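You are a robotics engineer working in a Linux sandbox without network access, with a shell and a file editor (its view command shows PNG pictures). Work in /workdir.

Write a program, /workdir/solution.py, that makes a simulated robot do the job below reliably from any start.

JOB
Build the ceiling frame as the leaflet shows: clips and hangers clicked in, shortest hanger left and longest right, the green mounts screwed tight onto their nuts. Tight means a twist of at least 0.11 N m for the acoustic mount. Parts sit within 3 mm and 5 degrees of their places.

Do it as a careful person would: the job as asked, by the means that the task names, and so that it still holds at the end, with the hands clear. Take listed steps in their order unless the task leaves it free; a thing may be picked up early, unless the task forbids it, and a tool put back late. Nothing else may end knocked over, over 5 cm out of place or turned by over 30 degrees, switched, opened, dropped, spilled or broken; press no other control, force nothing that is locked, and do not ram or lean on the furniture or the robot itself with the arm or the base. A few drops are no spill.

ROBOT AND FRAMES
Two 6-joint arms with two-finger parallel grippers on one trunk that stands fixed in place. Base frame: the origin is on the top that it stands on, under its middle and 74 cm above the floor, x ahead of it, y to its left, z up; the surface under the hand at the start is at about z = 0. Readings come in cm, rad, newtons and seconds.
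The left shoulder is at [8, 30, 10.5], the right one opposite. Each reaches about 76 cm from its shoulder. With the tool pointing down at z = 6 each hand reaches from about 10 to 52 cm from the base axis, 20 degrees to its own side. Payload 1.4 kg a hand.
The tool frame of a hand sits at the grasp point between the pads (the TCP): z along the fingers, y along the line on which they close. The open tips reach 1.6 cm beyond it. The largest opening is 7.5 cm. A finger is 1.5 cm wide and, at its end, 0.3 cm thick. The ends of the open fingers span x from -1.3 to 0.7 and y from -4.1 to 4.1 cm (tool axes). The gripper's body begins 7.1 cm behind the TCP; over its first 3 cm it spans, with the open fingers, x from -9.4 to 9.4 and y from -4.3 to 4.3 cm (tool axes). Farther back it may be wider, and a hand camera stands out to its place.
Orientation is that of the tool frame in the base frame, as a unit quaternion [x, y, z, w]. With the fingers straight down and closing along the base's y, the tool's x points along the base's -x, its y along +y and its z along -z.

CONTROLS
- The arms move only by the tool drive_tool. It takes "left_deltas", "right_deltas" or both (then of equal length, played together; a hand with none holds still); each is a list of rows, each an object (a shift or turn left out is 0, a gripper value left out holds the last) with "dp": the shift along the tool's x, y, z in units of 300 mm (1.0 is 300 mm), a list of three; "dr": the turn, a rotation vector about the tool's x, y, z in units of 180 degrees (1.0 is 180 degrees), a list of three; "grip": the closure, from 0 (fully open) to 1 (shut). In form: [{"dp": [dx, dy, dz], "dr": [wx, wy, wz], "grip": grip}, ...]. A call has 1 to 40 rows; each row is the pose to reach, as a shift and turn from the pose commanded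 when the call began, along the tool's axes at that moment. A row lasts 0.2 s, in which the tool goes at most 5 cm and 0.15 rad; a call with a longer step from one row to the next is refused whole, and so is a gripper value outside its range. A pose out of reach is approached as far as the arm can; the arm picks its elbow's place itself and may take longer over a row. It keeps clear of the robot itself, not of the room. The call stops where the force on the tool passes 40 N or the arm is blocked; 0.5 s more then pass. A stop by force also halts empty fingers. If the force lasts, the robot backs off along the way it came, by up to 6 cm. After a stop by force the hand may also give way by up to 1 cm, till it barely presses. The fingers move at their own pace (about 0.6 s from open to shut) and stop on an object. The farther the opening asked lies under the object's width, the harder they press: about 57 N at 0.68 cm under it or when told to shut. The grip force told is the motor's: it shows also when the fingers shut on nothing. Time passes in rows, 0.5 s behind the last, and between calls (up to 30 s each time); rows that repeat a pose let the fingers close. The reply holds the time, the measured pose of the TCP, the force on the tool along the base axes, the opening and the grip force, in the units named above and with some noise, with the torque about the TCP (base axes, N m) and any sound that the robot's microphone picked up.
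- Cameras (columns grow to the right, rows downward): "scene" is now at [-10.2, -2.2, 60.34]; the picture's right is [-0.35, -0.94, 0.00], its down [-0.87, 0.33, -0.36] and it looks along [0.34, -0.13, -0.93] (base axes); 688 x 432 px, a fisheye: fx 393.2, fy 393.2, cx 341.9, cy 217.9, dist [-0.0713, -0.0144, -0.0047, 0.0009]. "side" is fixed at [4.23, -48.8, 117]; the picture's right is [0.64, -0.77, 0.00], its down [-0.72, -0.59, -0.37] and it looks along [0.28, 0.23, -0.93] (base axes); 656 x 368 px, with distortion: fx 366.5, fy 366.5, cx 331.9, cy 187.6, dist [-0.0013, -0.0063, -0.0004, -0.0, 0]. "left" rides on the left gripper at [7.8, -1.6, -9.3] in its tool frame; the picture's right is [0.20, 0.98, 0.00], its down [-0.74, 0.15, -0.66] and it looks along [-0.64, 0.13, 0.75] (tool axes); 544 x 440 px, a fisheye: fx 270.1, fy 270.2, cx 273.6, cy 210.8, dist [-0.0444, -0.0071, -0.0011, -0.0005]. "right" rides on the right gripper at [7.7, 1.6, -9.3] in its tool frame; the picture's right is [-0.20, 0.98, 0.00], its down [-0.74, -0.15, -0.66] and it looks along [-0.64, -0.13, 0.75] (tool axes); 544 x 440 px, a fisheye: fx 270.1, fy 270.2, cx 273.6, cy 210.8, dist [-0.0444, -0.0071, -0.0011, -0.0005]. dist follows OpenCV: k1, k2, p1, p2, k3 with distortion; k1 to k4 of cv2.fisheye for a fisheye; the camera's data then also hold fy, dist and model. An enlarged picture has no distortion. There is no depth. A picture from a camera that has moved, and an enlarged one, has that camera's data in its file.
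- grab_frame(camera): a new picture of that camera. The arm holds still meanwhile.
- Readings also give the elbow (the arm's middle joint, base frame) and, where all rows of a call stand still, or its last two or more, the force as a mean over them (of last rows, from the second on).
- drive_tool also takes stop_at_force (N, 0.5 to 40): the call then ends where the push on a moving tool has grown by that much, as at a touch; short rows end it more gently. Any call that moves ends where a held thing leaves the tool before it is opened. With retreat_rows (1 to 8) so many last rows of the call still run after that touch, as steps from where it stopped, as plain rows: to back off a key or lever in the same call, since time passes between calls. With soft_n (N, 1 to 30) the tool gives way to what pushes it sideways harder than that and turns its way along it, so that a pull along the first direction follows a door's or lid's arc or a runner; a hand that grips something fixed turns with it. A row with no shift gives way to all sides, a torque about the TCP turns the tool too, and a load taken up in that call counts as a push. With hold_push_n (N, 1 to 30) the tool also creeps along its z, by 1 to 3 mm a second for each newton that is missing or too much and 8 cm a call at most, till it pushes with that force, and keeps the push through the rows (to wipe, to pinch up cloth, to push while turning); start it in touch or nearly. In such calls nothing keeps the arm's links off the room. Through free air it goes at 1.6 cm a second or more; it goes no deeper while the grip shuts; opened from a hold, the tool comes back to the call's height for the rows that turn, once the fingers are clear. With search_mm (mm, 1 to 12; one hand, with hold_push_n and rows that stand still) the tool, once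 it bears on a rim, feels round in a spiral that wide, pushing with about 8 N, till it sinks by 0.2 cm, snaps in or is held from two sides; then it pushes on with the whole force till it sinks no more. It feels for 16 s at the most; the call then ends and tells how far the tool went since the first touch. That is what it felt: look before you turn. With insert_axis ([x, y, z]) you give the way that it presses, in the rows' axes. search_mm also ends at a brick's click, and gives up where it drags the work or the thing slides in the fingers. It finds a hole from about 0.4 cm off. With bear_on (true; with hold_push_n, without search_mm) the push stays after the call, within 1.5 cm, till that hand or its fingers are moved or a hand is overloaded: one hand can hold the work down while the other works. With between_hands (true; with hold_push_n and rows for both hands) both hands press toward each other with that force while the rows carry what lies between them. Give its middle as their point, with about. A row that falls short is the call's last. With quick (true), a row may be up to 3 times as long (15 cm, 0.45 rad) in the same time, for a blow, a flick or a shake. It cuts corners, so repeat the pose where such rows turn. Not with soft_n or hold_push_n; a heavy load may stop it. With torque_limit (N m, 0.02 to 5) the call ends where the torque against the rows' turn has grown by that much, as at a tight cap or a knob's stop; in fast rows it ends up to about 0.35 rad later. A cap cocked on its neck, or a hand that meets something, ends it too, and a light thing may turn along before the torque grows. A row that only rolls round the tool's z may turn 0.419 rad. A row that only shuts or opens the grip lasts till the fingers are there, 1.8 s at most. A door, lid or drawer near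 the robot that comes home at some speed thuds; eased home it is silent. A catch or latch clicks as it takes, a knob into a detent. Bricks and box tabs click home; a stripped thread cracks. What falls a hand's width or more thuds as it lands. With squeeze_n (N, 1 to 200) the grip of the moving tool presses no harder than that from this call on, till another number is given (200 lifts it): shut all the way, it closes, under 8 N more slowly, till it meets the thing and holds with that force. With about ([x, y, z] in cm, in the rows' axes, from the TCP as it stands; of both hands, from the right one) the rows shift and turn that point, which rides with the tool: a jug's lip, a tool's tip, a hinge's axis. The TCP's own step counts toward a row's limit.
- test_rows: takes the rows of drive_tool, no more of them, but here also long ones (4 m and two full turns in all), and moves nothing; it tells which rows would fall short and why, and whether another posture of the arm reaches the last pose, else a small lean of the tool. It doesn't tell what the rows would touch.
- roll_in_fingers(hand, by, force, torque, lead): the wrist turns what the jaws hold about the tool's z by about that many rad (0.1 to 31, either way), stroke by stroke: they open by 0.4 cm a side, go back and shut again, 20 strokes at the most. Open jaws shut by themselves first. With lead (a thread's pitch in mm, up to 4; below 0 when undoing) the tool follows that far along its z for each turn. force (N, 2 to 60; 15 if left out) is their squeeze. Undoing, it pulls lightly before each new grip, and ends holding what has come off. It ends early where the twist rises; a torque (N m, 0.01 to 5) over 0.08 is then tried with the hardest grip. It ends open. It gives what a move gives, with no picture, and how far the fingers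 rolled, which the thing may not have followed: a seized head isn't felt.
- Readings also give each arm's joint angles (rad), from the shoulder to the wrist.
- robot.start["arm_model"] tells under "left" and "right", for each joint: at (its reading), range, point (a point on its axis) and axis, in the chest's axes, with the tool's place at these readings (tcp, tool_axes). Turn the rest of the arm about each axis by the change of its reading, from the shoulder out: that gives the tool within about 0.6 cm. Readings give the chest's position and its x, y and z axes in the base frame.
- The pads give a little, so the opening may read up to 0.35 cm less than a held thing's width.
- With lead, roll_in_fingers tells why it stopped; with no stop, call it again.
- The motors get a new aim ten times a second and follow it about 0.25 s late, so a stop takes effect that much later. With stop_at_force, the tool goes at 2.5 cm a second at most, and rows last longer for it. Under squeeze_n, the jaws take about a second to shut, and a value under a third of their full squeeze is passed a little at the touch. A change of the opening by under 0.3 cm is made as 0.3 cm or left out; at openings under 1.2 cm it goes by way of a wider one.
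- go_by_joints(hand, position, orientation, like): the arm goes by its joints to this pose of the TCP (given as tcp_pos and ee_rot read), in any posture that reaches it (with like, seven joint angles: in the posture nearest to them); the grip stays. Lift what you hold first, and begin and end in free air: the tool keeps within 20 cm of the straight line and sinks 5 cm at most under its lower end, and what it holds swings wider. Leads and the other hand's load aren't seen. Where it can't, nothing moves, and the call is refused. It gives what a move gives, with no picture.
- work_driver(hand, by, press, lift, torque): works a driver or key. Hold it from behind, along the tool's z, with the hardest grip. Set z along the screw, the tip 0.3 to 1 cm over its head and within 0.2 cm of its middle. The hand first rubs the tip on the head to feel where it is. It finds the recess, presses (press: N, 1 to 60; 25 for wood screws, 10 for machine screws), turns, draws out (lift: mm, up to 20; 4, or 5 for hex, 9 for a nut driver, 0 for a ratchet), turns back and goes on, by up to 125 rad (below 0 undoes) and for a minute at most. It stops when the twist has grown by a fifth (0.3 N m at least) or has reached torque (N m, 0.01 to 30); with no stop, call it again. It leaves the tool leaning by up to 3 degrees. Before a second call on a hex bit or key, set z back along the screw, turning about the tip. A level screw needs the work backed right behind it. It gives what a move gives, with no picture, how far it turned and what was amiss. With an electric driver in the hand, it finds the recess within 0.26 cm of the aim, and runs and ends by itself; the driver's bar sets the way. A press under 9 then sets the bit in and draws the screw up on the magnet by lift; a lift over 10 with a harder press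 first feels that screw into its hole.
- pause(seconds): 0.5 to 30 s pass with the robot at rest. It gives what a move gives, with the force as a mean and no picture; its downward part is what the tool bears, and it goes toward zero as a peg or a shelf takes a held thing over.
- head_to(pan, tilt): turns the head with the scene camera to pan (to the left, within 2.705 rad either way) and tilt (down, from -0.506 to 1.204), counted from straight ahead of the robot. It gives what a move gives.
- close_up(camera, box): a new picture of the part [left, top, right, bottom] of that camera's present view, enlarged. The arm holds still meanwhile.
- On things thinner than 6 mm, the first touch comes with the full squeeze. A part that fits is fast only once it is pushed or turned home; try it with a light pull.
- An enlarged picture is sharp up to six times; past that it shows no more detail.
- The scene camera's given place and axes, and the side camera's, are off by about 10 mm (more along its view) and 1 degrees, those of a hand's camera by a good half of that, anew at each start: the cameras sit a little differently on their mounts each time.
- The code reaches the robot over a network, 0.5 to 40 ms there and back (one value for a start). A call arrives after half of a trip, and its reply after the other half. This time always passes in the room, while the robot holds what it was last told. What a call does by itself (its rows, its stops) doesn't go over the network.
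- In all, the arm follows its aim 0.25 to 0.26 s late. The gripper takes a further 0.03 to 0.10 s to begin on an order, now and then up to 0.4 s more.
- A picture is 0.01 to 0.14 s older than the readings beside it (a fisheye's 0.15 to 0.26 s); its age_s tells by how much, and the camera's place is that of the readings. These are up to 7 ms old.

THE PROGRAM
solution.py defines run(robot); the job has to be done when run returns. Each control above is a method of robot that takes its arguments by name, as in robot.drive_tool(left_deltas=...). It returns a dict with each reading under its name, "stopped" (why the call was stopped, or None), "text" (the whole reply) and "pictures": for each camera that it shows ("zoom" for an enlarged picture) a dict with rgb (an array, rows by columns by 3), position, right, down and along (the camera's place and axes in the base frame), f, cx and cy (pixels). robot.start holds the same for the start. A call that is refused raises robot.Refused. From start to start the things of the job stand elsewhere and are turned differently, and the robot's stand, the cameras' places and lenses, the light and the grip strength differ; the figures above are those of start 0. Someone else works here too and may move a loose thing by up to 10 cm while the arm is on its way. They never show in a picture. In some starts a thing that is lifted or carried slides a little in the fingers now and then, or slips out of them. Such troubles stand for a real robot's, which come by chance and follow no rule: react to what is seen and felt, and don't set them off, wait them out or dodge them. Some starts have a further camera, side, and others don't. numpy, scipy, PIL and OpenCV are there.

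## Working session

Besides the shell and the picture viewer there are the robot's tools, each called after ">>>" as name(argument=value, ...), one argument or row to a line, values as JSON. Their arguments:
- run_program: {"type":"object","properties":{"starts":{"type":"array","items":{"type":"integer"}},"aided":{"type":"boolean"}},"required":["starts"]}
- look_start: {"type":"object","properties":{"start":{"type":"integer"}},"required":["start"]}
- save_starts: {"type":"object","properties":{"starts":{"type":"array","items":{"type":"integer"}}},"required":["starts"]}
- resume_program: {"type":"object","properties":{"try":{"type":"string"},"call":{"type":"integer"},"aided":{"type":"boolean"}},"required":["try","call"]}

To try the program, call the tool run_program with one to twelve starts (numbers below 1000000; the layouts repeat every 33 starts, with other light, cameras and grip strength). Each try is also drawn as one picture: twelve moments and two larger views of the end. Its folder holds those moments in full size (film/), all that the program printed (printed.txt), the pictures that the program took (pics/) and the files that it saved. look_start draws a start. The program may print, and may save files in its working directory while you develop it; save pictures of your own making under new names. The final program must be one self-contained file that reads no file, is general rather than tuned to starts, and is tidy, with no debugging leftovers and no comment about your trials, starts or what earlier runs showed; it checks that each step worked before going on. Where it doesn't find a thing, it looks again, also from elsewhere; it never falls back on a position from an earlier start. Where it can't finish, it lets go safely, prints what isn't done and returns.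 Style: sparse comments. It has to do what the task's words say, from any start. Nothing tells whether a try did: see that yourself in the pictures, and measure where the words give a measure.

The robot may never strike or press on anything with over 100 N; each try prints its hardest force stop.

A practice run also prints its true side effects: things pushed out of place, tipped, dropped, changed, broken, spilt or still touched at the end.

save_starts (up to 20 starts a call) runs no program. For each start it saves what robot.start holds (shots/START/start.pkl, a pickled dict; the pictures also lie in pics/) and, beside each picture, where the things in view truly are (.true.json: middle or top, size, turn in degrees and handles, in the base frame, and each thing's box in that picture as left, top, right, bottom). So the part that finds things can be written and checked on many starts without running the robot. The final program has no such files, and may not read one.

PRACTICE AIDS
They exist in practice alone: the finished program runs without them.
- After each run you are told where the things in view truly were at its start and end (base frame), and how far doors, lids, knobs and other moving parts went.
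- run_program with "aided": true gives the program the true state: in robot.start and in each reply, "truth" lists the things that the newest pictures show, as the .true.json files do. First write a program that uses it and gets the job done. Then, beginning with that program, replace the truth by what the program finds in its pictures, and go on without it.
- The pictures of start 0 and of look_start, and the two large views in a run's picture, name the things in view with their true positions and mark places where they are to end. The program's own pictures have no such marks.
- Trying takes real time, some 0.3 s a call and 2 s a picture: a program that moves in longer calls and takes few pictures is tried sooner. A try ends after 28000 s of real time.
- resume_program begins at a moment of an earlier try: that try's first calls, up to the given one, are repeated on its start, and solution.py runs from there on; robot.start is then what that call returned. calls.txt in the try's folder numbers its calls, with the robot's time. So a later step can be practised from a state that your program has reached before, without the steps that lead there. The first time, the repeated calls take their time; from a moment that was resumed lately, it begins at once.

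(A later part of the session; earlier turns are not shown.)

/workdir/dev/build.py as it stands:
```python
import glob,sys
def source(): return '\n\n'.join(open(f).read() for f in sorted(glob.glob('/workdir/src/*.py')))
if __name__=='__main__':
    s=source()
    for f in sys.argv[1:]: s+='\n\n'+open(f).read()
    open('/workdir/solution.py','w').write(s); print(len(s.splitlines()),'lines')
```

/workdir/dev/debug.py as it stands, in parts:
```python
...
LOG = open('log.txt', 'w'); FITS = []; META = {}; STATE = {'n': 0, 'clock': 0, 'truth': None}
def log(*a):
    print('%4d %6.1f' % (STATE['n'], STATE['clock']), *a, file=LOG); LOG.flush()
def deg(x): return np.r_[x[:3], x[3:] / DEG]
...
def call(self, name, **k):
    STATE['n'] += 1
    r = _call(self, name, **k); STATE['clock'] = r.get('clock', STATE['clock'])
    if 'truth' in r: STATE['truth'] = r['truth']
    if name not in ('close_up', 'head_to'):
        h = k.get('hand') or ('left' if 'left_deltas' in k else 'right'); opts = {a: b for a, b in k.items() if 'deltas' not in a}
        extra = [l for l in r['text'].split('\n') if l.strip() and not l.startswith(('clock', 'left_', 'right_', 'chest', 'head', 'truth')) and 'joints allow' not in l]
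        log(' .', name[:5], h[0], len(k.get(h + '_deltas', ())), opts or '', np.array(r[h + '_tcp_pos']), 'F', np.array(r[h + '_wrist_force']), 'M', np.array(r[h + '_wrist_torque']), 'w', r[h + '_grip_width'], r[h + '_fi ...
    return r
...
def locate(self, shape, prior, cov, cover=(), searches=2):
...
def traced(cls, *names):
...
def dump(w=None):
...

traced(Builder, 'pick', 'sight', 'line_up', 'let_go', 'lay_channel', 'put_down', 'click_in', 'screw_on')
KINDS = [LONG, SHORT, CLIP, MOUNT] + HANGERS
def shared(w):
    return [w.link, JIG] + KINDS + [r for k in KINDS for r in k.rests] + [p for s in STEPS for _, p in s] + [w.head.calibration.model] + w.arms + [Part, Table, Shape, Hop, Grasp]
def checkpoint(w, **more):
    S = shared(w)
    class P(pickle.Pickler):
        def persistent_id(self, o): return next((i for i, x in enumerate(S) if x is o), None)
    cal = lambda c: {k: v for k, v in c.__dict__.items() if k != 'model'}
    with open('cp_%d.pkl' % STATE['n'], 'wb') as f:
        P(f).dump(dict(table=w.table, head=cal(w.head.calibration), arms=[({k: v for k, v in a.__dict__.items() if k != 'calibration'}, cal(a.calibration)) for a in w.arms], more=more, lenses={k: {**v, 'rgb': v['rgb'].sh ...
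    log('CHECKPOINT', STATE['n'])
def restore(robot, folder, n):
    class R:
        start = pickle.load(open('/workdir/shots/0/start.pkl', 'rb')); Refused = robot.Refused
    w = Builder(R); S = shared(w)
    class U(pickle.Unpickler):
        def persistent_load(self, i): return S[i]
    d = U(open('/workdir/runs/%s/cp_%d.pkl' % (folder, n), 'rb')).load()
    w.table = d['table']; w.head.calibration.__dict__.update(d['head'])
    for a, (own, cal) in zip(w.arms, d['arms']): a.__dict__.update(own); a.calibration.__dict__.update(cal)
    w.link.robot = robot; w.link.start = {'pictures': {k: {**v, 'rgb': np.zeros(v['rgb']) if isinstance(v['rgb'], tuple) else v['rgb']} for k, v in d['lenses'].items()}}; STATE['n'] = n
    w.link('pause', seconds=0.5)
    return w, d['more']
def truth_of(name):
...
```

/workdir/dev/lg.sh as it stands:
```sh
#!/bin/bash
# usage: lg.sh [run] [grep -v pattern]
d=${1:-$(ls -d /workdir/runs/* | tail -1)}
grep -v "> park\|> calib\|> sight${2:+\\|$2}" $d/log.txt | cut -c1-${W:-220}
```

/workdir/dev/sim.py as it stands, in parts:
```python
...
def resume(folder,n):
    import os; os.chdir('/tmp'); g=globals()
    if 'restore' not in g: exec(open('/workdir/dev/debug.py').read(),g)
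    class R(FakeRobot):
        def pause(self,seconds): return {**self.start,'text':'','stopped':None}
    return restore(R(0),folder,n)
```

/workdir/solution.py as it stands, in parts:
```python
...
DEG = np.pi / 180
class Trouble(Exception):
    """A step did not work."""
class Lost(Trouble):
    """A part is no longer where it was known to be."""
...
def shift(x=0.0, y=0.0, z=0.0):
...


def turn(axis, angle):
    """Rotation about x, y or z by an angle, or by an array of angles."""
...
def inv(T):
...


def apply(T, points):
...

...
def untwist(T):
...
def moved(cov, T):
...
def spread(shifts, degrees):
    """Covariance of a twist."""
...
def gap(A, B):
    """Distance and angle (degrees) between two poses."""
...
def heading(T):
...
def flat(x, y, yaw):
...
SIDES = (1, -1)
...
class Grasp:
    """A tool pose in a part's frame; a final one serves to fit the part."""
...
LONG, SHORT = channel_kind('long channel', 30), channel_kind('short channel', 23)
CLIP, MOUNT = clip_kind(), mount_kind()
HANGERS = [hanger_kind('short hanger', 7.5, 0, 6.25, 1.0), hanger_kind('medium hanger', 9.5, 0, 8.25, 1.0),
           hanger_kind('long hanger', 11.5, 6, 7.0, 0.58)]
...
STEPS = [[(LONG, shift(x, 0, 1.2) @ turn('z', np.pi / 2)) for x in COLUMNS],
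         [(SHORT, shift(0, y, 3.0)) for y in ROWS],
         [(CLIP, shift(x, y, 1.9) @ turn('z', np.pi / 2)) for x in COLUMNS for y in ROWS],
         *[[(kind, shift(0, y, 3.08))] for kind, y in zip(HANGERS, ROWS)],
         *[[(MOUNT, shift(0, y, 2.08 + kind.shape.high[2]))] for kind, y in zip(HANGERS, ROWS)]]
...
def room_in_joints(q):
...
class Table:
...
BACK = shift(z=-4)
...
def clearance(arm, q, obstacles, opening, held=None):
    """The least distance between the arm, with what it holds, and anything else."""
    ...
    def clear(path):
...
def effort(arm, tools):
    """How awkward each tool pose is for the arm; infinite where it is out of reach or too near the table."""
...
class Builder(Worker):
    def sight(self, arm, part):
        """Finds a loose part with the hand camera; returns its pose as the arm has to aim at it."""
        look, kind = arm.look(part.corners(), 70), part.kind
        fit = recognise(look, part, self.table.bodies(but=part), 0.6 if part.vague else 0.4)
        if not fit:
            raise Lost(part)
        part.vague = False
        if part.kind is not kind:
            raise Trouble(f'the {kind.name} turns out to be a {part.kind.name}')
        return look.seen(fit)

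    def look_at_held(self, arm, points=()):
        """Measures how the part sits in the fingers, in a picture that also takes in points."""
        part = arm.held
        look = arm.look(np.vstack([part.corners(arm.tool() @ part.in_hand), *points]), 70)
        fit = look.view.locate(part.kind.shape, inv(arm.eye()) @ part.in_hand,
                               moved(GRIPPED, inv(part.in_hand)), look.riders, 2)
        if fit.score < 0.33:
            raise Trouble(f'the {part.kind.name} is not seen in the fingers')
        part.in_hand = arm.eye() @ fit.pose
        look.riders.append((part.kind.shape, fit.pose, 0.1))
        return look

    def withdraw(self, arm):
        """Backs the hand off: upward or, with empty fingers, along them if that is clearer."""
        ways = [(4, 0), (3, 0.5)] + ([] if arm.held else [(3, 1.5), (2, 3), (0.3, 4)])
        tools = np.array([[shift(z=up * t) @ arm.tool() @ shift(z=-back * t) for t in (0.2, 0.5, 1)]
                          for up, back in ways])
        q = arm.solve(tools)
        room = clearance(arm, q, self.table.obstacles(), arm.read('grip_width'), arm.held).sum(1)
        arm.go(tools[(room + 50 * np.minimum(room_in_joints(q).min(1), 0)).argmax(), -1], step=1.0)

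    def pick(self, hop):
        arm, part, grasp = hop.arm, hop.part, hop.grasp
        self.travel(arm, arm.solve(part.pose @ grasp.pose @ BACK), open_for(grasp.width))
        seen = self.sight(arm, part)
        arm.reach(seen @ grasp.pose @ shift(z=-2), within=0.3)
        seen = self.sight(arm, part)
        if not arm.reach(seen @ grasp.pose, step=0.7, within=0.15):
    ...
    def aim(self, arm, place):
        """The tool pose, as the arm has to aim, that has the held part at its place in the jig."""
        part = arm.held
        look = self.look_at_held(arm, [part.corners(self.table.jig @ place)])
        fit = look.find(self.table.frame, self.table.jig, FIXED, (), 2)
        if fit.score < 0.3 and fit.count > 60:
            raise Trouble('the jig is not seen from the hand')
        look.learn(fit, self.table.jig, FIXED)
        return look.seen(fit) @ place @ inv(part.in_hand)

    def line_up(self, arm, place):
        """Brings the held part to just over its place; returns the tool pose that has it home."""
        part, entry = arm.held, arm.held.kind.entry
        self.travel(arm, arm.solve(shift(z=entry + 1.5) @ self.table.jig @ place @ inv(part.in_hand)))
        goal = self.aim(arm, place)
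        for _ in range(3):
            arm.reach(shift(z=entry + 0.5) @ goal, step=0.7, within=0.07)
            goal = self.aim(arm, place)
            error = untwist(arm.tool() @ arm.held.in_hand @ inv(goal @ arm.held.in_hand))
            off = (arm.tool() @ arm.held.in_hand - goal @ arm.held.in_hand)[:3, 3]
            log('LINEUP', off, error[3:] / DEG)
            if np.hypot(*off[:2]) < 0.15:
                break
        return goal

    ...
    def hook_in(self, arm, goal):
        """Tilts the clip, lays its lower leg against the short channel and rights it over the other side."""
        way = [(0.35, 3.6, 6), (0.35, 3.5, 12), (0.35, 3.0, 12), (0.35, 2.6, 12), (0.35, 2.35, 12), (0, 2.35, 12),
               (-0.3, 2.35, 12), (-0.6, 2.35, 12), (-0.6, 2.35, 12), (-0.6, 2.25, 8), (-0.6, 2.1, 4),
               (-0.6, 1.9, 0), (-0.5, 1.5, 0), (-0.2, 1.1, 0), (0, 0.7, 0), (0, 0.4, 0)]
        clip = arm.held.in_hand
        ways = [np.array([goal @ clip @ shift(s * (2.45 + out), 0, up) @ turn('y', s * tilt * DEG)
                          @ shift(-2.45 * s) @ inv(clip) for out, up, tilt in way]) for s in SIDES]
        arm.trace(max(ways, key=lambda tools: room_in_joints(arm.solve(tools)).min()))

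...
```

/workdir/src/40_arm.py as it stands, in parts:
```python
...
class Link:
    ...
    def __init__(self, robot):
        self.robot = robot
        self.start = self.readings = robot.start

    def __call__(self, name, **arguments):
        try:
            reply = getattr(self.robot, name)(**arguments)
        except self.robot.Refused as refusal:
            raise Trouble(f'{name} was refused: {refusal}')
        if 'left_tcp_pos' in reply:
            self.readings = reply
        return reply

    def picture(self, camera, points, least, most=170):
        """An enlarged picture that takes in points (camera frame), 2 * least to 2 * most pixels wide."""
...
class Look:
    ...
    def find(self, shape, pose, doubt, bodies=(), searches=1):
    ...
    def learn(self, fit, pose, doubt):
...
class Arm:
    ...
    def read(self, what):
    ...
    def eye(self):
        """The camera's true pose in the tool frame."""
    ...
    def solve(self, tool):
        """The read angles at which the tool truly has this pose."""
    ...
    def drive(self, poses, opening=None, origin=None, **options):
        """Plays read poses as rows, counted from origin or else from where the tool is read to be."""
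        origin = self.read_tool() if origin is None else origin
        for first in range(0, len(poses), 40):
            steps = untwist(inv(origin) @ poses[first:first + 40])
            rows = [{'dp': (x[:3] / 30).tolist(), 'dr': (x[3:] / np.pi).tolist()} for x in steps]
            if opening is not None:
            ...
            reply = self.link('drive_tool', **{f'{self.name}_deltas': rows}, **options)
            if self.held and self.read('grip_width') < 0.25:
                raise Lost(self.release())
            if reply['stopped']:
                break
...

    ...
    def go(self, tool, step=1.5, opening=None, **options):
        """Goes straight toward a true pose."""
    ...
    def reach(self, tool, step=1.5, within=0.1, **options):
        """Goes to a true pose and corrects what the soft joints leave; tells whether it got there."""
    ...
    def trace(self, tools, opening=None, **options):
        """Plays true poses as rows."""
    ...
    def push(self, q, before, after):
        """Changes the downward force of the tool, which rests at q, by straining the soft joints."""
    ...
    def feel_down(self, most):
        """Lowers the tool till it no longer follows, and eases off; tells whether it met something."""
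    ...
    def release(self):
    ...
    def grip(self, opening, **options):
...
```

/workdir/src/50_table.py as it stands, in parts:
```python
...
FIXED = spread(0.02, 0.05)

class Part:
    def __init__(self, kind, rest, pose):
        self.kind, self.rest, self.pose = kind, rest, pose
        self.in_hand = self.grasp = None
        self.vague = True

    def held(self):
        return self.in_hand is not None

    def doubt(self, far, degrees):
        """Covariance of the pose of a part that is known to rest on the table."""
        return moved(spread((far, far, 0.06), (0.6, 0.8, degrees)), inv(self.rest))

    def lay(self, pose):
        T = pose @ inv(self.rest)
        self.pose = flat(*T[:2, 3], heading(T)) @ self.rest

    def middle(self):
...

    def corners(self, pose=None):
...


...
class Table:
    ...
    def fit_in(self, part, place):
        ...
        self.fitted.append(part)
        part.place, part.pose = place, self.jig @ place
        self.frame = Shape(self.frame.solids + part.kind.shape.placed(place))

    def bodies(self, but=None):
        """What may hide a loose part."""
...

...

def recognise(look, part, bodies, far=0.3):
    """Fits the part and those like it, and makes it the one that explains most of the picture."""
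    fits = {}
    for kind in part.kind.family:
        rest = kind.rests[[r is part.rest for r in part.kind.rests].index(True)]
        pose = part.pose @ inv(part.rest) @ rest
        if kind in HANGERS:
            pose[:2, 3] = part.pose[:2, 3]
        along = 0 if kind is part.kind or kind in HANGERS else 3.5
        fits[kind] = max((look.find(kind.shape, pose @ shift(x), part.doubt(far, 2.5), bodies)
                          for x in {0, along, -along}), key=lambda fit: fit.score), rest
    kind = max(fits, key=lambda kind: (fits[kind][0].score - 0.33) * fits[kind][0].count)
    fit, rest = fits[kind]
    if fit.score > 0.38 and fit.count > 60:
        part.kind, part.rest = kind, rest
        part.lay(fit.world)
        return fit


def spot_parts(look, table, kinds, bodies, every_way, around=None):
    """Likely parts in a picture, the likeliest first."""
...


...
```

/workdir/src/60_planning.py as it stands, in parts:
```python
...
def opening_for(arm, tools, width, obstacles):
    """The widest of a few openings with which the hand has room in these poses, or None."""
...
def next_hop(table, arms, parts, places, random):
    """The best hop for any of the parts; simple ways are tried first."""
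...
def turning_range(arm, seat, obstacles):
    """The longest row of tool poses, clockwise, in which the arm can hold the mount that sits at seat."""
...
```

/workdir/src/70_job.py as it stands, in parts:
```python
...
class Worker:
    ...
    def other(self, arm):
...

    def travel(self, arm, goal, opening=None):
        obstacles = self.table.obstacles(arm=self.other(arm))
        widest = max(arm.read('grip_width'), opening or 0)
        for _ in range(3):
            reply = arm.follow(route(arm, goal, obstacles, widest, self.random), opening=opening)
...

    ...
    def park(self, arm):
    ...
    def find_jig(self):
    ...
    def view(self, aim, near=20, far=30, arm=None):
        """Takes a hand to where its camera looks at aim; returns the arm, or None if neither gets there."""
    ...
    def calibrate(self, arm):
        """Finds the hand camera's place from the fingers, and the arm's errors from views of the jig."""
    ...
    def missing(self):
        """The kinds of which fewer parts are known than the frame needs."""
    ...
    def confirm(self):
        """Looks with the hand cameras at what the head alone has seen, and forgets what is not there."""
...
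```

```bash
cd /workdir && python3 - <<'E'
s=open('src/40_arm.py').read()
s=s.replace('''        self.start = self.readings = robot.start
''','''        self.start = self.readings = robot.start
        self.snaps = 0
''').replace('''            self.readings = reply
''','''            self.readings = reply
        self.snaps += 'snap' in reply['text']
''')
open('src/40_arm.py','w').write(s)

s=open('src/50_table.py').read()
s=s.replace('''class Part:
    def __init__(self, kind, rest, pose):
        self.kind, self.rest, self.pose = kind, rest, pose
        self.in_hand = self.grasp = None
        self.vague = True
''','''class Part:
    """A part; its rest is one of its kind's, or None where it does not lie flat on the table."""

    def __init__(self, kind, rest, pose):
        self.kind, self.rest, self.pose = kind, rest, pose
        self.in_hand = self.grasp = self.place = None
        self.vague = True
        self.fast = False
''').replace('''        """Covariance of the pose of a part that is known to rest on the table."""
''','''        if self.rest is None:
            return spread(far / 2, degrees)
''').replace('''        T = pose @ inv(self.rest)
        self.pose = flat(*T[:2, 3], heading(T)) @ self.rest
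''','''        self.pose = pose
        if self.rest is not None:
            T = pose @ inv(self.rest)
            self.pose = flat(*T[:2, 3], heading(T)) @ self.rest
''')
s=s.replace('''        part.place, part.pose = place, self.jig @ place
''','''        part.place, part.pose, part.fast = place, self.jig @ place, part.kind is not MOUNT
''').replace('''    def bodies(self, but=None):''','''    def undone(self):
        """The kinds and places, in the leaflet's order, of the parts that are not fast yet."""
        return [(kind, place) for step in STEPS for kind, place in step
                if not any(part.place is place and part.fast for part in self.fitted)]

    def bodies(self, but=None):''')
a=s.index('def recognise'); b=s.index('def spot_parts')
s=s[:a]+'''def recognise(look, part, bodies, far=0.3):
    """Fits the part and those like it, and makes it the one that explains most of the picture."""
    guesses = [(part.kind, part.rest, part.pose)]
    for kind in part.kind.family if part.rest is not None else ():
        if kind is not part.kind:
            rest = kind.rests[[r is part.rest for r in part.kind.rests].index(True)]
            pose = part.pose @ inv(part.rest) @ rest
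            pose[:2, 3] = part.pose[:2, 3]
            guesses += [(kind, rest, pose @ shift(x)) for x in ((0,) if kind in HANGERS else (0, 3.5, -3.5))]
    fits = [look.find(kind.shape, pose, part.doubt(far, 7 * far), bodies) for kind, _, pose in guesses]
    best = np.argmax([(fit.score - 0.33) * fit.count for fit in fits])
    if fits[best].score > 0.38 and fits[best].count > 60:
        part.kind, part.rest, _ = guesses[best]
        part.lay(fits[best].world)
        return fits[best]


'''+s[b:]
open('src/50_table.py','w').write(s)

s=open('src/70_job.py').read()
s=s.replace('''    def travel(self, arm, goal, opening=None):
        obstacles = self.table.obstacles(arm=self.other(arm))
        widest = max(arm.read('grip_width'), opening or 0)
''','''    def withdraw(self, arm):
        """Backs the hand off: upward or, with empty fingers, along them if that is clearer."""
        ways = [(4, 0), (3, 0.5)] + ([] if arm.held else [(3, 1.5), (2, 3), (0.3, 4)])
        tools = np.array([[shift(z=up * t) @ arm.tool() @ shift(z=-back * t) for t in (0.2, 0.5, 1)]
                          for up, back in ways])
        q = arm.solve(tools)
        room = clearance(arm, q, self.table.obstacles(), arm.read('grip_width'), arm.held).sum(1)
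        arm.go(tools[(room + 50 * np.minimum(room_in_joints(q).min(1), 0)).argmax(), -1], step=1.0)

    def travel(self, arm, goal, opening=None):
        obstacles = self.table.obstacles(arm=self.other(arm))
        widest = max(arm.read('grip_width'), opening or 0)
        if clearance(arm, arm.q(), obstacles, widest, arm.held) < 0.4:
            self.withdraw(arm)
''')
open('src/70_job.py','w').write(s)
E
cat > src/80_skills.py <<'E'
# ---------------------------------------------------------------- handling

GRIPPED = spread((0.25, 0.06, 0.25), (1.5, 3, 1.5))
TIGHT = 0.5  # N m as read; well over what is asked plus the wrist's own friction


class Builder(Worker):
    def sight(self, arm, part):
        """Finds a loose part with the hand camera; returns its pose as the arm has to aim at it."""
        look = arm.look(part.corners(), 70)
        fit = recognise(look, part, self.table.bodies(but=part), 0.7 if part.vague else 0.4)
        if not fit:
            raise Lost(part)
        part.vague = False
        return look.seen(fit)

    def look_at_held(self, arm, points=()):
        """Measures how the part sits in the fingers, in a picture that also takes in points."""
        part = arm.held
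        look = arm.look(np.vstack([part.corners(arm.tool() @ part.in_hand), *points]), 70)
        fits = []
        for widening in (1, 12):
            fits.append(look.view.locate(part.kind.shape, inv(arm.eye()) @ part.in_hand,
                                         moved(GRIPPED * widening, inv(part.in_hand)), look.riders, 2 + widening // 4))
            if fits[0].score > 0.48:
                break
        fit = fits[-1] if fits[-1].score > fits[0].score + 0.04 else fits[0]
        if fit.score < 0.33:
            part.grasp = Grasp(part.grasp.pose, part.grasp.width, False, 2)
            raise Trouble(f'the {part.kind.name} is not seen in the fingers')
        part.in_hand = arm.eye() @ fit.pose
        look.riders.append((part.kind.shape, fit.pose, 0.1))
        return look

    def pick(self, arm, part, grasp):
        kind, tool = part.kind, part.pose @ grasp.pose
        opening = opening_for(arm, [tool, tool @ shift(z=-1), tool @ BACK], grasp.width, self.table.obstacles([part]))
        self.travel(arm, arm.solve(tool @ BACK), opening)
        for back in (2, 0):
            seen = self.sight(arm, part)
            if part.kind is not kind or np.greater(gap(tool, part.pose @ grasp.pose), (1.0, 8)).any():
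                return
            there = arm.reach(seen @ grasp.pose @ shift(z=-back), step=0.7, within=0.15 + back / 10)
        if not there:
            raise Trouble(f'the fingers do not get to the {kind.name}')
        tool = arm.tool()
        width = arm.grip(0, squeeze_n=200)
        if width < 0.3 or abs(width - grasp.width + 0.1) > (1.5 if grasp.rough else 0.35):
            arm.grip(opening)
            raise Trouble(f'the fingers have missed the {kind.name}')
        part.in_hand, part.grasp, arm.held = inv(tool) @ seen, grasp, part
        part.in_hand[1, 3] -= (grasp.pose @ inv(tool) @ seen)[:3, 3] @ grasp.pose[:3, 1] * 0
        part.in_hand[1, 3] -= apply(part.in_hand, [grasp.pose[:3, 3]])[0, 1]
        self.withdraw(arm)
        if not grasp.rough:
            self.look_at_held(arm)

    def let_go(self, arm, more):
        part = arm.release()
        arm.grip(min(arm.read('grip_width') + more, 7.5))
        part.vague = True
        self.withdraw(arm)

    def put_down(self, arm, pose, rest):
        part = arm.held
        self.travel(arm, arm.solve(shift(z=2) @ pose @ inv(part.in_hand) @ shift(z=-1)))
        if not part.grasp.rough:
            self.look_at_held(arm)
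        goal = pose @ inv(part.in_hand)
        arm.reach(shift(z=1.2) @ goal, within=0.5)
        arm.go(shift(z=0.6) @ goal, step=0.4)
        met = arm.feel_down(2.2)
        log('DOWN', met, (arm.tool() - goal)[:3, 3])
        part.rest = rest
        self.let_go(arm, 2.2)
        part.lay(part.pose)

    def find_frame(self, look):
        fit = look.find(self.table.frame, self.table.jig, FIXED, (), 2)
        if fit.score < 0.3 and fit.count > 60:
            raise Trouble('the jig is not seen from the hand')
        look.learn(fit, self.table.jig, FIXED)
        return fit.pose

    def aim(self, arm, place):
        """The tool pose, as the arm has to aim, that has the held part at its place in the jig."""
        part, table = arm.held, self.table
        look = self.look_at_held(arm, [part.corners(table.jig @ place)])
        frame = self.find_frame(look)
        if part.kind is MOUNT:
            hanger = min(table.fitted, key=lambda other: gap(other.place, place)[0] + 99 * (other.kind not in HANGERS))
            fit = look.view.locate(hanger.kind.shape, frame @ hanger.place, spread((0.15, 0.08, 0.04), 0.5), look.riders)
            frame = fit.pose @ inv(hanger.place) if fit.score > 0.4 else frame
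        goal = look.camera @ frame @ place @ inv(part.in_hand)
        if not np.isfinite(effort(arm, goal)):
            raise Trouble(f'the {part.kind.name} cannot be fitted as it is held')
        return goal

    def line_up(self, arm, place):
        """Brings the held part to just over its place; returns the tool pose that has it home."""
        part, entry = arm.held, arm.held.kind.entry
        self.travel(arm, arm.solve(shift(z=entry + 1.5) @ self.table.jig @ place @ inv(part.in_hand)))
        goal = self.aim(arm, place)
        for _ in range(4):
            arm.reach(shift(z=entry + 0.5) @ goal, step=0.7, within=0.07)
            goal = self.aim(arm, place)
            off = (arm.tool() @ part.in_hand - goal @ part.in_hand)[:3, 3]
            log('LINEUP', off, untwist(arm.tool() @ inv(goal))[3:] / DEG)
            if np.hypot(*off[:2]) < 0.15 and gap(arm.tool(), goal)[1] < 1.5:
                break
        return goal

    def hook_in(self, arm, goal):
        """Tilts the clip, lays its lower leg against the short channel and rights it over the other side."""
        way = [(0.35, 3.6, 6), (0.35, 3.5, 12), (0.35, 3.0, 12), (0.35, 2.6, 12), (0.35, 2.35, 12), (0, 2.35, 12),
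               (-0.3, 2.35, 12), (-0.6, 2.35, 12), (-0.6, 2.35, 12), (-0.6, 2.25, 8), (-0.6, 2.1, 4),
               (-0.6, 1.9, 0), (-0.5, 1.5, 0), (-0.2, 1.1, 0), (0, 0.7, 0), (0, 0.4, 0)]
        clip = arm.held.in_hand
        ways = [np.array([goal @ clip @ shift(s * (2.45 + out), 0, up) @ turn('y', s * tilt * DEG)
                          @ shift(-2.45 * s) @ inv(clip) for out, up, tilt in way]) for s in SIDES]
        arm.trace(max(ways, key=lambda tools: room_in_joints(arm.solve(tools)).min()))

    def press_home(self, arm, snaps):
        """Pushes harder and harder till one more snap is heard."""
        q, force = arm.q(), 0
        while self.link.snaps == snaps and force < 42:
            force += 6
            if arm.push(q, force - 6, force)['stopped']:
                break
        else:
            arm.push(q, force, 0)
        log('PRESS', force, self.link.snaps > snaps)
        if self.link.snaps == snaps:
            raise Trouble(f'the {arm.held.kind.name} does not click in')

    def inspect(self, arm, part, place):
        """Checks that a part lies at its place; where it does not, notes how it lies."""
        table, home = self.table, self.table.jig @ place
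        look = arm.look(part.corners(home), 90)
        riders = list(look.riders)
        look.riders.append((part.kind.shape, inv(look.camera) @ home, 0.1))
        frame = self.find_frame(look)
        fit = look.view.locate(part.kind.shape, frame @ place, spread(0.3, 2), riders + [(table.frame, frame, 0)], 3)
        log('INSPECT', part.kind.name, '%.2f' % fit.score, fit.count, deg(untwist(inv(frame @ place) @ fit.pose)))
        if fit.score < 0.33:
            raise Lost(part)
        part.rest, part.pose = None, table.jig @ inv(frame) @ fit.pose
        if np.greater(gap(home, part.pose), (0.4, 3.5)).any():
            raise Trouble(f'the {part.kind.name} does not lie in its place')

    def fit(self, arm, pose, place):
        """Lowers the held part into its place, which it is to fill in this pose, and clicks it in if it clicks."""
        part, turned = arm.held, inv(self.table.jig) @ pose
        kind, snaps = part.kind, self.link.snaps
        goal = self.line_up(arm, turned)
        if kind is CLIP:
            self.hook_in(arm, goal)
        else:
            arm.go(shift(z=1.1 if kind is MOUNT else 0.6) @ goal, step=0.3)
        met = arm.feel_down(2.0)
        height = (arm.tool() - goal)[2, 3]
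        log('SEATED', met, (arm.tool() - goal)[:3, 3])
        if height > (0.7 if kind is MOUNT else 0.45) and self.link.snaps == snaps:
            raise Trouble(f'the {kind.name} does not go in')
        if kind is CLIP or kind in HANGERS:
            self.press_home(arm, snaps)
        self.let_go(arm, 1.0)
        if kind in LONG.family:
            self.inspect(arm, part, turned)
        self.table.fit_in(part, place)

    def screw_down(self, part):
        """Turns a mount down its rod, stroke by stroke, till it is tight."""
        table = self.table
        tools, arm = max(((turning_range(arm, part.pose, table.obstacles([part])), arm) for arm in self.arms),
                         key=lambda pair: len(pair[0]))
        if len(tools) < 6:
            raise Trouble('there is no room to turn the mount')
        if not self.prepare(arm):
            return
        self.travel(arm, arm.solve(shift(z=1.5) @ tools[0] @ shift(z=-1.5)), 5.6)
        look = arm.look(part.corners(), 110)
        frame = self.find_frame(look)
        fit = look.view.locate(MOUNT.shape, frame @ part.place @ shift(z=0.2), spread(0.15, (0.3, 0.3, 0.01)), look.riders)
        if fit.score < 0.3:
            raise Trouble('the mount is not seen on its rod')
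        axis = shift(*look.seen(fit)[:3, 3])
        log('MOUNT', arm.name, len(tools) * 6, '%.2f' % fit.score, untwist(inv(frame @ part.place) @ fit.pose)[:3])
        tools = shift(*(axis - part.pose)[:3, 3] - (0, 0, 0.15)) @ tools
        arm.reach(tools[0], step=0.7, within=0.2)
        turned, stiff = 0, False
        while not part.fast and turned < 7 * 360:
            if abs(arm.grip(0, squeeze_n=30 if stiff else 16) - 3.7) > 0.3:
                break
            if stiff:
                for _ in range(15):
                    arm.trace([axis @ turn('z', -2 * DEG) @ inv(axis) @ arm.tool()] * 4)
                    part.fast = arm.read('wrist_torque')[2] > TIGHT
                    if part.fast:
                        break
                stiff = False
            else:
                stiff = bool(arm.trace([*tools[1:], tools[-1]], torque_limit=0.15)['stopped'])
            at = gap(tools, arm.tool())[1].argmin()
            turned += 6 * max(at, 2)
            arm.grip(4.9)
            if not part.fast:
                arm.trace([*tools[at::-1], tools[0]])
        log('TURNED', turned, part.fast)
        arm.grip(5.6, squeeze_n=200)
        self.withdraw(arm)
        if not part.fast:
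            raise Trouble('the mount does not get tight')

    def prepare(self, arm):
        """Clears the way for an arm and calibrates it; tells whether plans made for it before still hold."""
        ready = arm.ready
        self.park(self.other(arm))
        self.calibrate(arm)
        return ready

    def advance(self):
        """Does the next thing that the frame needs."""
        table = self.table
        for part in table.fitted:
            if not part.fast:
                return self.screw_down(part)
        kind = table.undone()[0][0]
        places = [place for other, place in table.undone() if other is kind][:1 if kind is MOUNT else None]
        holder = next((arm for arm in self.arms if arm.held), None)
        parts = [holder.held] if holder else [part for part in table.loose if part.kind is kind]
        if not parts:
            for part in table.loose:
                part.vague |= part.kind in kind.family
            return self.survey()
        hop = next_hop(table, self.arms, parts, places, self.random)
        log('HOP', describe(hop))
        if hop is None and holder:
            return self.put_down(holder, holder.held.pose, holder.held.rest)
        if hop is None:
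            parts[0].vague = True
            self.confirm()
            raise Trouble(f'no way is found to bring the {kind.name} to its place')
        try:
            if hop.place is not None and holder:
                self.fit(holder, hop.pose, hop.place)
            elif holder:
                self.put_down(holder, hop.pose, hop.rest)
            elif self.prepare(hop.arm):
                self.pick(hop.arm, hop.part, hop.grasp)
        except Trouble:
            hop.arm.failed.append((hop.pose if holder else hop.part.pose) @ hop.grasp.pose)
            raise

    def persist(self, action, *arguments):
        """Carries an action out; a part that goes missing on the way is looked for."""
        try:
            action(*arguments)
        except Lost as lost:
            print('Setback:', lost)
            self.table.loose.remove(lost.part)
            self.persist(self.survey, lost.part.middle())
        except Trouble as trouble:
            print('Setback:', trouble)

    def finish(self):
        """Sets down what is still held and takes the hands clear."""
        for arm in self.arms:
            if arm.held:
                self.persist(self.put_down, arm, arm.held.pose, arm.held.rest)
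            self.persist(self.park, arm)

    def build(self):
        self.find_jig()
        self.persist(self.survey)
        patience = 0
        while (left := len(self.table.undone())) and patience < 24:
            self.persist(self.advance)
            patience = patience + 1 if len(self.table.undone()) == left else 0
        self.finish()


def run(robot):
    builder = Builder(robot)
    try:
        builder.build()
    except Trouble as trouble:
        print('Stopped:', trouble)
    undone = [kind.name for kind, _ in builder.table.undone()]
    print('Not done: ' + ', '.join(undone) if undone else 'The ceiling frame is built.')
E
sed -i '/@ grasp.pose\[:3, 1\] \* 0/d' src/80_skills.py
python3 - <<'E'
s=open('/workdir/dev/debug.py').read()
s=s.replace("traced(Builder, 'pick', 'sight', 'line_up', 'let_go', 'lay_channel', 'put_down', 'click_in', 'screw_on')","""traced(Builder, 'pick', 'put_down', 'fit', 'screw_down')
def describe(hop):
    if hop is None: return 'none'
    T = hop.pose @ hop.grasp.pose; P = hop.part.pose @ hop.grasp.pose
    return '%s %s %s lean %.0f to %s lean %.0f w %.1f%s %s cost %.1f' % (hop.part.kind.name, hop.arm.name, hop.part.middle().round(1), np.arccos(-P[2, 2].clip(-1, 1)) / DEG, T[:3, 3].round(1), np.arccos(-T[2, 2].clip(-1, 1)) / DEG, hop.grasp.width, ' rough' * hop.grasp.rough, 'PLACE' if hop.place is not None else 'spot', hop.cost)
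_print = print
def print(*a, **k):
    log('PRINT', *a); _print('%d:' % STATE['n'], *a, **k)
_advance = Builder.advance
def advance(self):
    self.link('pause', seconds=0.5); checkpoint(self); _advance(self)
Builder.advance = advance
_survey = Worker.survey
def survey(self, *a):
    _survey(self, *a); log('KNOWN', ' '.join('%s(%.0f,%.0f)' % (p.kind.name[0] + p.kind.name.split()[-1][:2], *p.middle()[:2]) for p in self.table.loose), 'missing', [k.name for k in self.missing()])
Worker.survey = survey
_run = run
def run(robot):
    t0 = time.time()
    try: _run(robot)
    except Exception: traceback.print_exc(file=sys.stdout)
    finally: dump(); _print('real %.0f s, cpu %.0f s' % (time.time() - t0, time.process_time()))""")
s=s.replace("    log('CHECKPOINT', STATE['n'])\n","").replace("    if name not in ('close_up', 'head_to'):","    if name not in ('close_up', 'head_to', 'pause'):").replace("and 'joints allow' not in l]","and 'joints allow' not in l and not (l.startswith('stops so far') and len(l) < 20)]")
s=s.replace("+ [Part, Table, Shape, Hop, Grasp]","+ [Part, Table, Shape, Hop, Grasp]").replace("    w.link('pause', seconds=0.5)\n    return w","    w.link.readings = robot.start\n    return w")
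open('/workdir/dev/debug.py','w').write(s)
E
python3 dev/build.py dev/debug.py && python3 -c "import ast;ast.parse(open('/workdir/solution.py').read())"
```

```text
1783 lines
```

>>> run_program(
  starts=[0],
)

```text
start 0: the program ran to its end; ended at 0 s after 0 calls; force stops 0; side effects: none; picture: runs/025_start0/film.png
truly, at the start (base frame, cm): long channel middle [33.3, -37.6, 0.9], turned 177.0 degrees; long channel middle [24.8, -46.5, 0.9], turned -3.0 degrees; short channel middle [30.0, 5.6, 0.9], turned -5.0 degrees; short channel middle [33.1, 14.6, 0.9], turned -3.0 degrees; short channel middle [25.9, 25.4, 0.9], turned -2.0 degrees; saddle clip middle [15.7, -60.3, 1.6], turned -174.0 degrees; saddle clip middle [24.7, -71.5, 1.6], turned -103.0 degrees; saddle clip middle [30.1, -55.8, 1.6], turned -113.0 degrees; saddle clip middle [32.9, -70.3, 1.6], turned 54.0 degrees; saddle clip middle [51.2, -61.1, 1.6], turned 5.0 degrees; saddle clip middle [55.6, -70.0, 1.6], turned -142.0 degrees; short hanger middle [33.0, 35.4, 1.3], turned 150.0 degrees; medium hanger middle [51.3, 27.1, 1.3], turned 9.0 degrees; long hanger middle [20.1, 35.8, 1.0], turned 151.0 degrees; acoustic mount middle [55.7, 8.6, 1.5], turned -62.0 degrees; acoustic mount middle [48.6, 10.0, 1.5], turned -17.0 degrees
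truly, at the end (base frame, cm): long channel middle [33.3, -37.6, 0.9], turned 177.0 degrees; long channel middle [24.8, -46.5, 0.9], turned -3.0 degrees; short channel middle [30.0, 5.6, 0.9], turned -5.0 degrees; short channel middle [33.1, 14.6, 0.9], turned -3.0 degrees; short channel middle [25.9, 25.4, 0.9], turned -2.0 degrees; saddle clip middle [15.7, -60.3, 1.6], turned -174.0 degrees; saddle clip middle [24.7, -71.5, 1.6], turned -103.0 degrees; saddle clip middle [30.1, -55.8, 1.6], turned -113.0 degrees; saddle clip middle [32.9, -70.3, 1.6], turned 54.0 degrees; saddle clip middle [51.2, -61.1, 1.6], turned 5.0 degrees; saddle clip middle [55.6, -70.0, 1.6], turned -142.0 degrees; short hanger middle [33.0, 35.4, 1.3], turned 150.0 degrees; medium hanger middle [51.3, 27.1, 1.3], turned 9.0 degrees; long hanger middle [20.1, 35.8, 1.0], turned 151.0 degrees; acoustic mount middle [55.7, 8.6, 1.5], turned -62.0 degrees; acoustic mount middle [48.6, 10.0, 1.5], turned -17.0 degrees
og('PRINT', *a); _print('%d:' % STATE['n'], *a, **k)
    ~~~^^^^^^^^^^^^^
  File "solution.py", line 1695, in log
    print('%4d %6.1f' % (STATE['n'], STATE['clock']), *a, file=LOG); LOG.flush()
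    ~~~~~^^^^^^^^^^^^^^^^^^^^^^^^^^^^^^^^^^^^^^^^^^^^^^^^^^^^^^^^^^
  File "solution.py", line 1745, in print
    log('PRINT', *a); _print('%d:' % STATE['n'], *a, **k)
    ~~~^^^^^^^^^^^^^
  File "solution.py", line 1695, in log
    print('%4d %6.1f' % (STATE['n'], STATE['clock']), *a, file=LOG); LOG.flush()
    ~~~~~^^^^^^^^^^^^^^^^^^^^^^^^^^^^^^^^^^^^^^^^^^^^^^^^^^^^^^^^^^
  File "solution.py", line 1745, in print
    log('PRINT', *a); _print('%d:' % STATE['n'], *a, **k)
    ~~~^^^^^^^^^^^^^
  File "solution.py", line 1695, in log
    print('%4d %6.1f' % (STATE['n'], STATE['clock']), *a, file=LOG); LOG.flush()
    ~~~~~^^^^^^^^^^^^^^^^^^^^^^^^^^^^^^^^^^^^^^^^^^^^^^^^^^^^^^^^^^
  File "solution.py", line 1745, in print
    log('PRINT', *a); _print('%d:' % STATE['n'], *a, **k)
    ~~~^^^^^^^^^^^^^
  File "solution.py", line 1695, in log
    print('%4d %6.1f' % (STATE['n'], STATE['clock']), *a, file=LOG); LOG.flush()
    ~~~~~^^^^^^^^^^^^^^^^^^^^^^^^^^^^^^^^^^^^^^^^^^^^^^^^^^^^^^^^^^
  File "solution.py", line 1745, in print
    log('PRINT', *a); _print('%d:' % STATE['n'], *a, **k)
    ~~~^^^^^^^^^^^^^
  File "solution.py", line 1695, in log
    print('%4d %6.1f' % (STATE['n'], STATE['clock']), *a, file=LOG); LOG.flush()
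    ~~~~~^^^^^^^^^^^^^^^^^^^^^^^^^^^^^^^^^^^^^^^^^^^^^^^^^^^^^^^^^^
  File "solution.py", line 1745, in print
    log('PRINT', *a); _print('%d:' % STATE['n'], *a, **k)
    ~~~^^^^^^^^^^^^^
  File "solution.py", line 1695, in log
    print('%4d %6.1f' % (STATE['n'], STATE['clock']), *a, file=LOG); LOG.flush()
    ~~~~~^^^^^^^^^^^^^^^^^^^^^^^^^^^^^^^^^^^^^^^^^^^^^^^^^^^^^^^^^^
  File "solution.py", line 1745, in print
    log('PRINT', *a); _print('%d:' % STATE['n'], *a, **k)
    ~~~^^^^^^^^^^^^^
  File "solution.py", line 1695, in log
    print('%4d %6.1f' % (STATE['n'], STATE['clock']), *a, file=LOG); LOG.flush()
    ~~~~~^^^^^^^^^^^^^^^^^^^^^^^^^^^^^^^^^^^^^^^^^^^^^^^^^^^^^^^^^^
  File "solution.py", line 1745, in print
    log('PRINT', *a); _print('%d:' % STATE['n'], *a, **k)
    ~~~^^^^^^^^^^^^^
  File "solution.py", line 1695, in log
    print('%4d %6.1f' % (STATE['n'], STATE['clock']), *a, file=LOG); LOG.flush()
    ~~~~~^^^^^^^^^^^^^^^^^^^^^^^^^^^^^^^^^^^^^^^^^^^^^^^^^^^^^^^^^^
RecursionError: maximum recursion depth exceeded
real 0 s, cpu 1 s
```

```bash
cd /workdir && sed -i "s/^def log(\*a):/_print = print\ndef log(*a):/; s/^    print('%4d %6.1f'/    _print('%4d %6.1f'/" dev/debug.py && python3 - <<'E'
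s=open('/workdir/dev/debug.py').read()
i=s.rindex('_print = print\n'); s=s[:i]+s[i+len('_print = print\n'):]
s=s.replace("traceback.print_exc(file=sys.stdout)","traceback.print_exc(limit=-4, file=sys.stdout)")
open('/workdir/dev/debug.py','w').write(s)
E
grep -n "_print" dev/debug.py | cut -c1-100; python3 dev/build.py dev/debug.py
```

```text
3:np.set_printoptions(precision=2, suppress=True, linewidth=200)
5:_print = print
7:    _print('%4d %6.1f' % (STATE['n'], STATE['clock']), *a, file=LOG); LOG.flush()
56:    log('PRINT', *a); _print('%d:' % STATE['n'], *a, **k)
70:    finally: dump(); _print('real %.0f s, cpu %.0f s' % (time.time() - t0, time.process_time()))
1783 lines
```

>>> run_program(
  starts=[0],
)

```text
start 0: the program ran to its end; ended at 598 s after 454 calls; force stops 0; side effects: none; picture: runs/026_start0/film.png
truly, at the start (base frame, cm): long channel middle [33.3, -37.6, 0.9], turned 177.0 degrees; long channel middle [24.8, -46.5, 0.9], turned -3.0 degrees; short channel middle [30.0, 5.6, 0.9], turned -5.0 degrees; short channel middle [33.1, 14.6, 0.9], turned -3.0 degrees; short channel middle [25.9, 25.4, 0.9], turned -2.0 degrees; saddle clip middle [15.7, -60.3, 1.6], turned -174.0 degrees; saddle clip middle [24.7, -71.5, 1.6], turned -103.0 degrees; saddle clip middle [30.1, -55.8, 1.6], turned -113.0 degrees; saddle clip middle [32.9, -70.3, 1.6], turned 54.0 degrees; saddle clip middle [51.2, -61.1, 1.6], turned 5.0 degrees; saddle clip middle [55.6, -70.0, 1.6], turned -142.0 degrees; short hanger middle [33.0, 35.4, 1.3], turned 150.0 degrees; medium hanger middle [51.3, 27.1, 1.3], turned 9.0 degrees; long hanger middle [20.1, 35.8, 1.0], turned 151.0 degrees; acoustic mount middle [55.7, 8.6, 1.5],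 turned -62.0 degrees; acoustic mount middle [48.6, 10.0, 1.5], turned -17.0 degrees
truly, at the end (base frame, cm): long channel middle [28.8, -17.1, 2.1], turned -90.0 degrees; long channel middle [24.8, -46.5, 0.9], turned -3.0 degrees; short channel middle [30.0, 5.6, 0.9], turned -5.0 degrees; short channel middle [33.1, 14.6, 0.9], turned -3.0 degrees; short channel middle [25.9, 25.4, 0.9], turned -2.0 degrees; saddle clip middle [15.7, -60.3, 1.6], turned -174.0 degrees; saddle clip middle [24.7, -71.5, 1.6], turned -103.0 degrees; saddle clip middle [30.1, -55.8, 1.6], turned -113.0 degrees; saddle clip middle [32.9, -70.3, 1.6], turned 54.0 degrees; saddle clip middle [51.2, -61.1, 1.6], turned 5.0 degrees; saddle clip middle [55.6, -70.0, 1.6], turned -142.0 degrees; short hanger middle [33.0, 35.4, 1.3], turned 150.0 degrees; medium hanger middle [51.3, 27.1, 1.3], turned 9.0 degrees; long hanger middle [20.1, 35.8, 1.0], turned 151.0 degrees; acoustic mount middle [55.7, 8.6, 1.5], turned -62.0 degrees; acoustic mount middle [48.6, 10.0, 1.5], turned -17.0 degrees
183: Setback: no way is found to bring the long channel to its place
198: Setback: no way is found to bring the long channel to its place
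454: Not done: long channel, short channel, short channel, short channel, clip, clip, clip, clip, clip, clip, short hanger, medium hanger, long hanger, mount, mount, mount
real 696 s, cpu 104 s
```

```bash
cd /workdir; W=200 dev/lg.sh "" " \. \| fit " | head -50
```

```text
   0    0.0 > find_jig
   6    6.2 > survey
   7    8.7 > search_by_head  
  44   40.0 > confirm
  90  117.6 > search_by_hand 
 127  162.6 KNOWN ccl(57,-70) lch(35,-37) sch(31,6) ccl(53,-60) mmo(49,11) sch(34,15) lch(30,26) sha(34,36) lha(21,37) mmo(53,20) mmo(57,10) mha(52,28) sch(31,11) ccl(-3,-3) ccl(26,-71) ccl(17,-60) cc
 128  164.1 HOP long channel right [ 34.7 -37.    0.9] lean 0 to [ 30.1 -16.9   3.5] lean 0 w 4.7 PLACE cost 2.7
 128  164.1 > pick right long channel 
 133  170.5 HOP long channel left [30.  25.6  0.9] lean 16 to [ 30.1 -14.7   3.6] lean 16 w 4.7 PLACE cost 3.3
 134  173.0 > pick left long channel 
 137  176.1 > survey
 138  177.7 > search_by_head  
 140  178.9 > confirm
 150  191.4 KNOWN ccl(57,-70) lch(35,-37) sch(31,6) ccl(53,-60) mmo(49,11) sch(34,15) sch(27,26) sha(34,36) lha(21,37) mmo(53,20) mmo(57,10) mha(52,28) lch(35,11) ccl(-3,-3) ccl(26,-71) ccl(17,-60) cc
 151  192.8 HOP long channel right [ 34.8 -36.5   0.9] lean 0 to [ 30.1 -16.9   3.5] lean 0 w 4.7 PLACE cost 2.7
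 151  192.8 > pick right long channel 
 160  204.8 HOP long channel right [ 34.7 -36.7   0.9] lean 0 to [ 30.1 -16.9   3.5] lean 0 w 4.7 PLACE cost 2.7
 167  213.2 LINEUP [-0.12  0.06  1.45] [ 0.45 -0.11  0.34]
 176  222.3 SEATED True [-0.02 -0.06 -0.06]
 179  225.2 INSPECT long channel 0.68 541 [ 0.16 -0.07  0.01 -0.95  0.4   0.14]
 180  226.7 HOP none
 180  226.7 > confirm
 183  236.4 PRINT Setback: no way is found to bring the long channel to its place
 184  237.8 > survey
 185  240.4 > search_by_head  
 187  241.4 > confirm
 195  249.2 KNOWN ccl(57,-70) sch(31,6) ccl(53,-60) mmo(49,11) sch(34,15) sch(27,26) sha(34,36) lha(21,37) mmo(53,20) mmo(57,10) mha(52,28) lch(35,11) ccl(-3,-3) ccl(26,-71) ccl(17,-60) ccl(35,-70) mi
 196  250.7 HOP none
 196  250.7 > confirm
 198  254.1 PRINT Setback: no way is found to bring the long channel to its place
 199  255.4 > survey
 200  258.0 > search_by_head  
 226  280.5 > confirm
 231  286.4 > search_by_hand 
 238  295.9 KNOWN ccl(57,-70) sch(31,6) ccl(53,-60) mmo(49,11) sch(34,15) sch(27,26) sha(34,36) lha(21,37) mmo(53,20) mmo(57,10) mha(52,28) ccl(-3,-3) ccl(26,-71) ccl(17,-60) ccl(35,-70) sch(30,21) mi
 239  297.9 > survey
 240  302.1 > search_by_head  
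 242  303.4 > confirm
 249  310.5 > search_by_hand 
 286  365.1 KNOWN ccl(57,-70) sch(31,6) ccl(53,-60) mmo(49,11) sch(34,15) sch(27,26) sha(34,36) lha(21,37) mmo(53,20) mmo(57,10) mha(52,28) ccl(-3,-3) ccl(26,-71) ccl(17,-60) ccl(35,-70) lch(30,-46) m
 287  367.0 HOP long channel right [ 30.4 -46.    0.9] lean 0 to [ 44.5 -16.8   3.5] lean 0 w 4.7 PLACE cost 2.8
 287  367.0 > pick right long channel 
 290  371.6 > survey
 291  374.1 > search_by_head  
 293  375.1 > confirm
 302  387.5 KNOWN ccl(57,-70) sch(31,6) ccl(53,-60) mmo(49,11) sch(34,15) sch(27,26) sha(34,36) lha(21,37) mmo(53,20) mmo(57,10) mha(52,28) ccl(-3,-3) ccl(26,-71) ccl(17,-60) ccl(35,-70) lch(26,-46) m
 303  389.0 HOP long channel right [ 26.3 -45.6   0.9] lean 0 to [ 44.5 -16.8   3.5] lean 0 w 4.7 PLACE cost 2.8
 303  389.0 > pick right long channel 
 308  396.3 > survey
 309  398.9 > search_by_head  
```

```bash
cd /workdir && grep " fit .*channel" runs/026_start0/log.txt | awk '{k=$6; if(!(k in b)||$10>b[k]){b[k]=$10; l[k]=$4" "$6" "$7" "$10" "$12}} END{for(k in l) print l[k]}' | sort -k2 -n | head -48 | tr '\n' ';'; echo; grep -n "KNOWN" runs/026_start0/log.txt | head -1 | cut -c150-300
```

```text
scene 11 long 0.65 959;scene 12 short 0.77 665;scene 18 short 0.63 785;scene 19 short 0.60 812;scene 22 short 0.18 489;scene 39 long 0.27 705;scene 40 long 0.29 702;scene 41 short 0.27 634;scene 42 long 0.31 870;left 65 short 0.65 482;left 67 short 0.55 621;left 69 short 0.77 426;right 87 long 0.76 212;right 101 short 0.49 129;right 130 long 0.48 385;right 132 long 0.56 475;left 136 short 0.60 444;left 142 long 0.81 362;left 144 short 0.78 430;left 145 long 0.42 696;left 147 long 0.72 462;right 150 long 0.78 430;right 153 long 0.59 514;right 155 long 0.56 345;right 159 long 0.53 223;right 162 long 0.55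 289;right 167 long 0.51 255;right 179 long 0.68 541;left 183 short 0.40 346;left 189 long 0.80 371;left 191 long 0.82 258;left 193 long 0.48 347;left 195 long 0.77 406;left 198 short 0.37 254;scene 205 long 0.17 511;scene 212 short 0.27 634;scene 213 long 0.23 687;scene 220 short 0.27 644;scene 221 long 0.29 702;scene 222 long 0.30 922;scene 223 long 0.29 926;scene 226 short 0.27 655;left 228 short 0.74 404;left 230 short 0.63 651;left 231 short 0.76 425;left 237 short 0.23 114;left 238 short 0.40 145;left 244 short 0.77 399;
52,28) sch(31,11) ccl(-3,-3) ccl(26,-71) ccl(17,-60) ccl(35,-70) missing []
```

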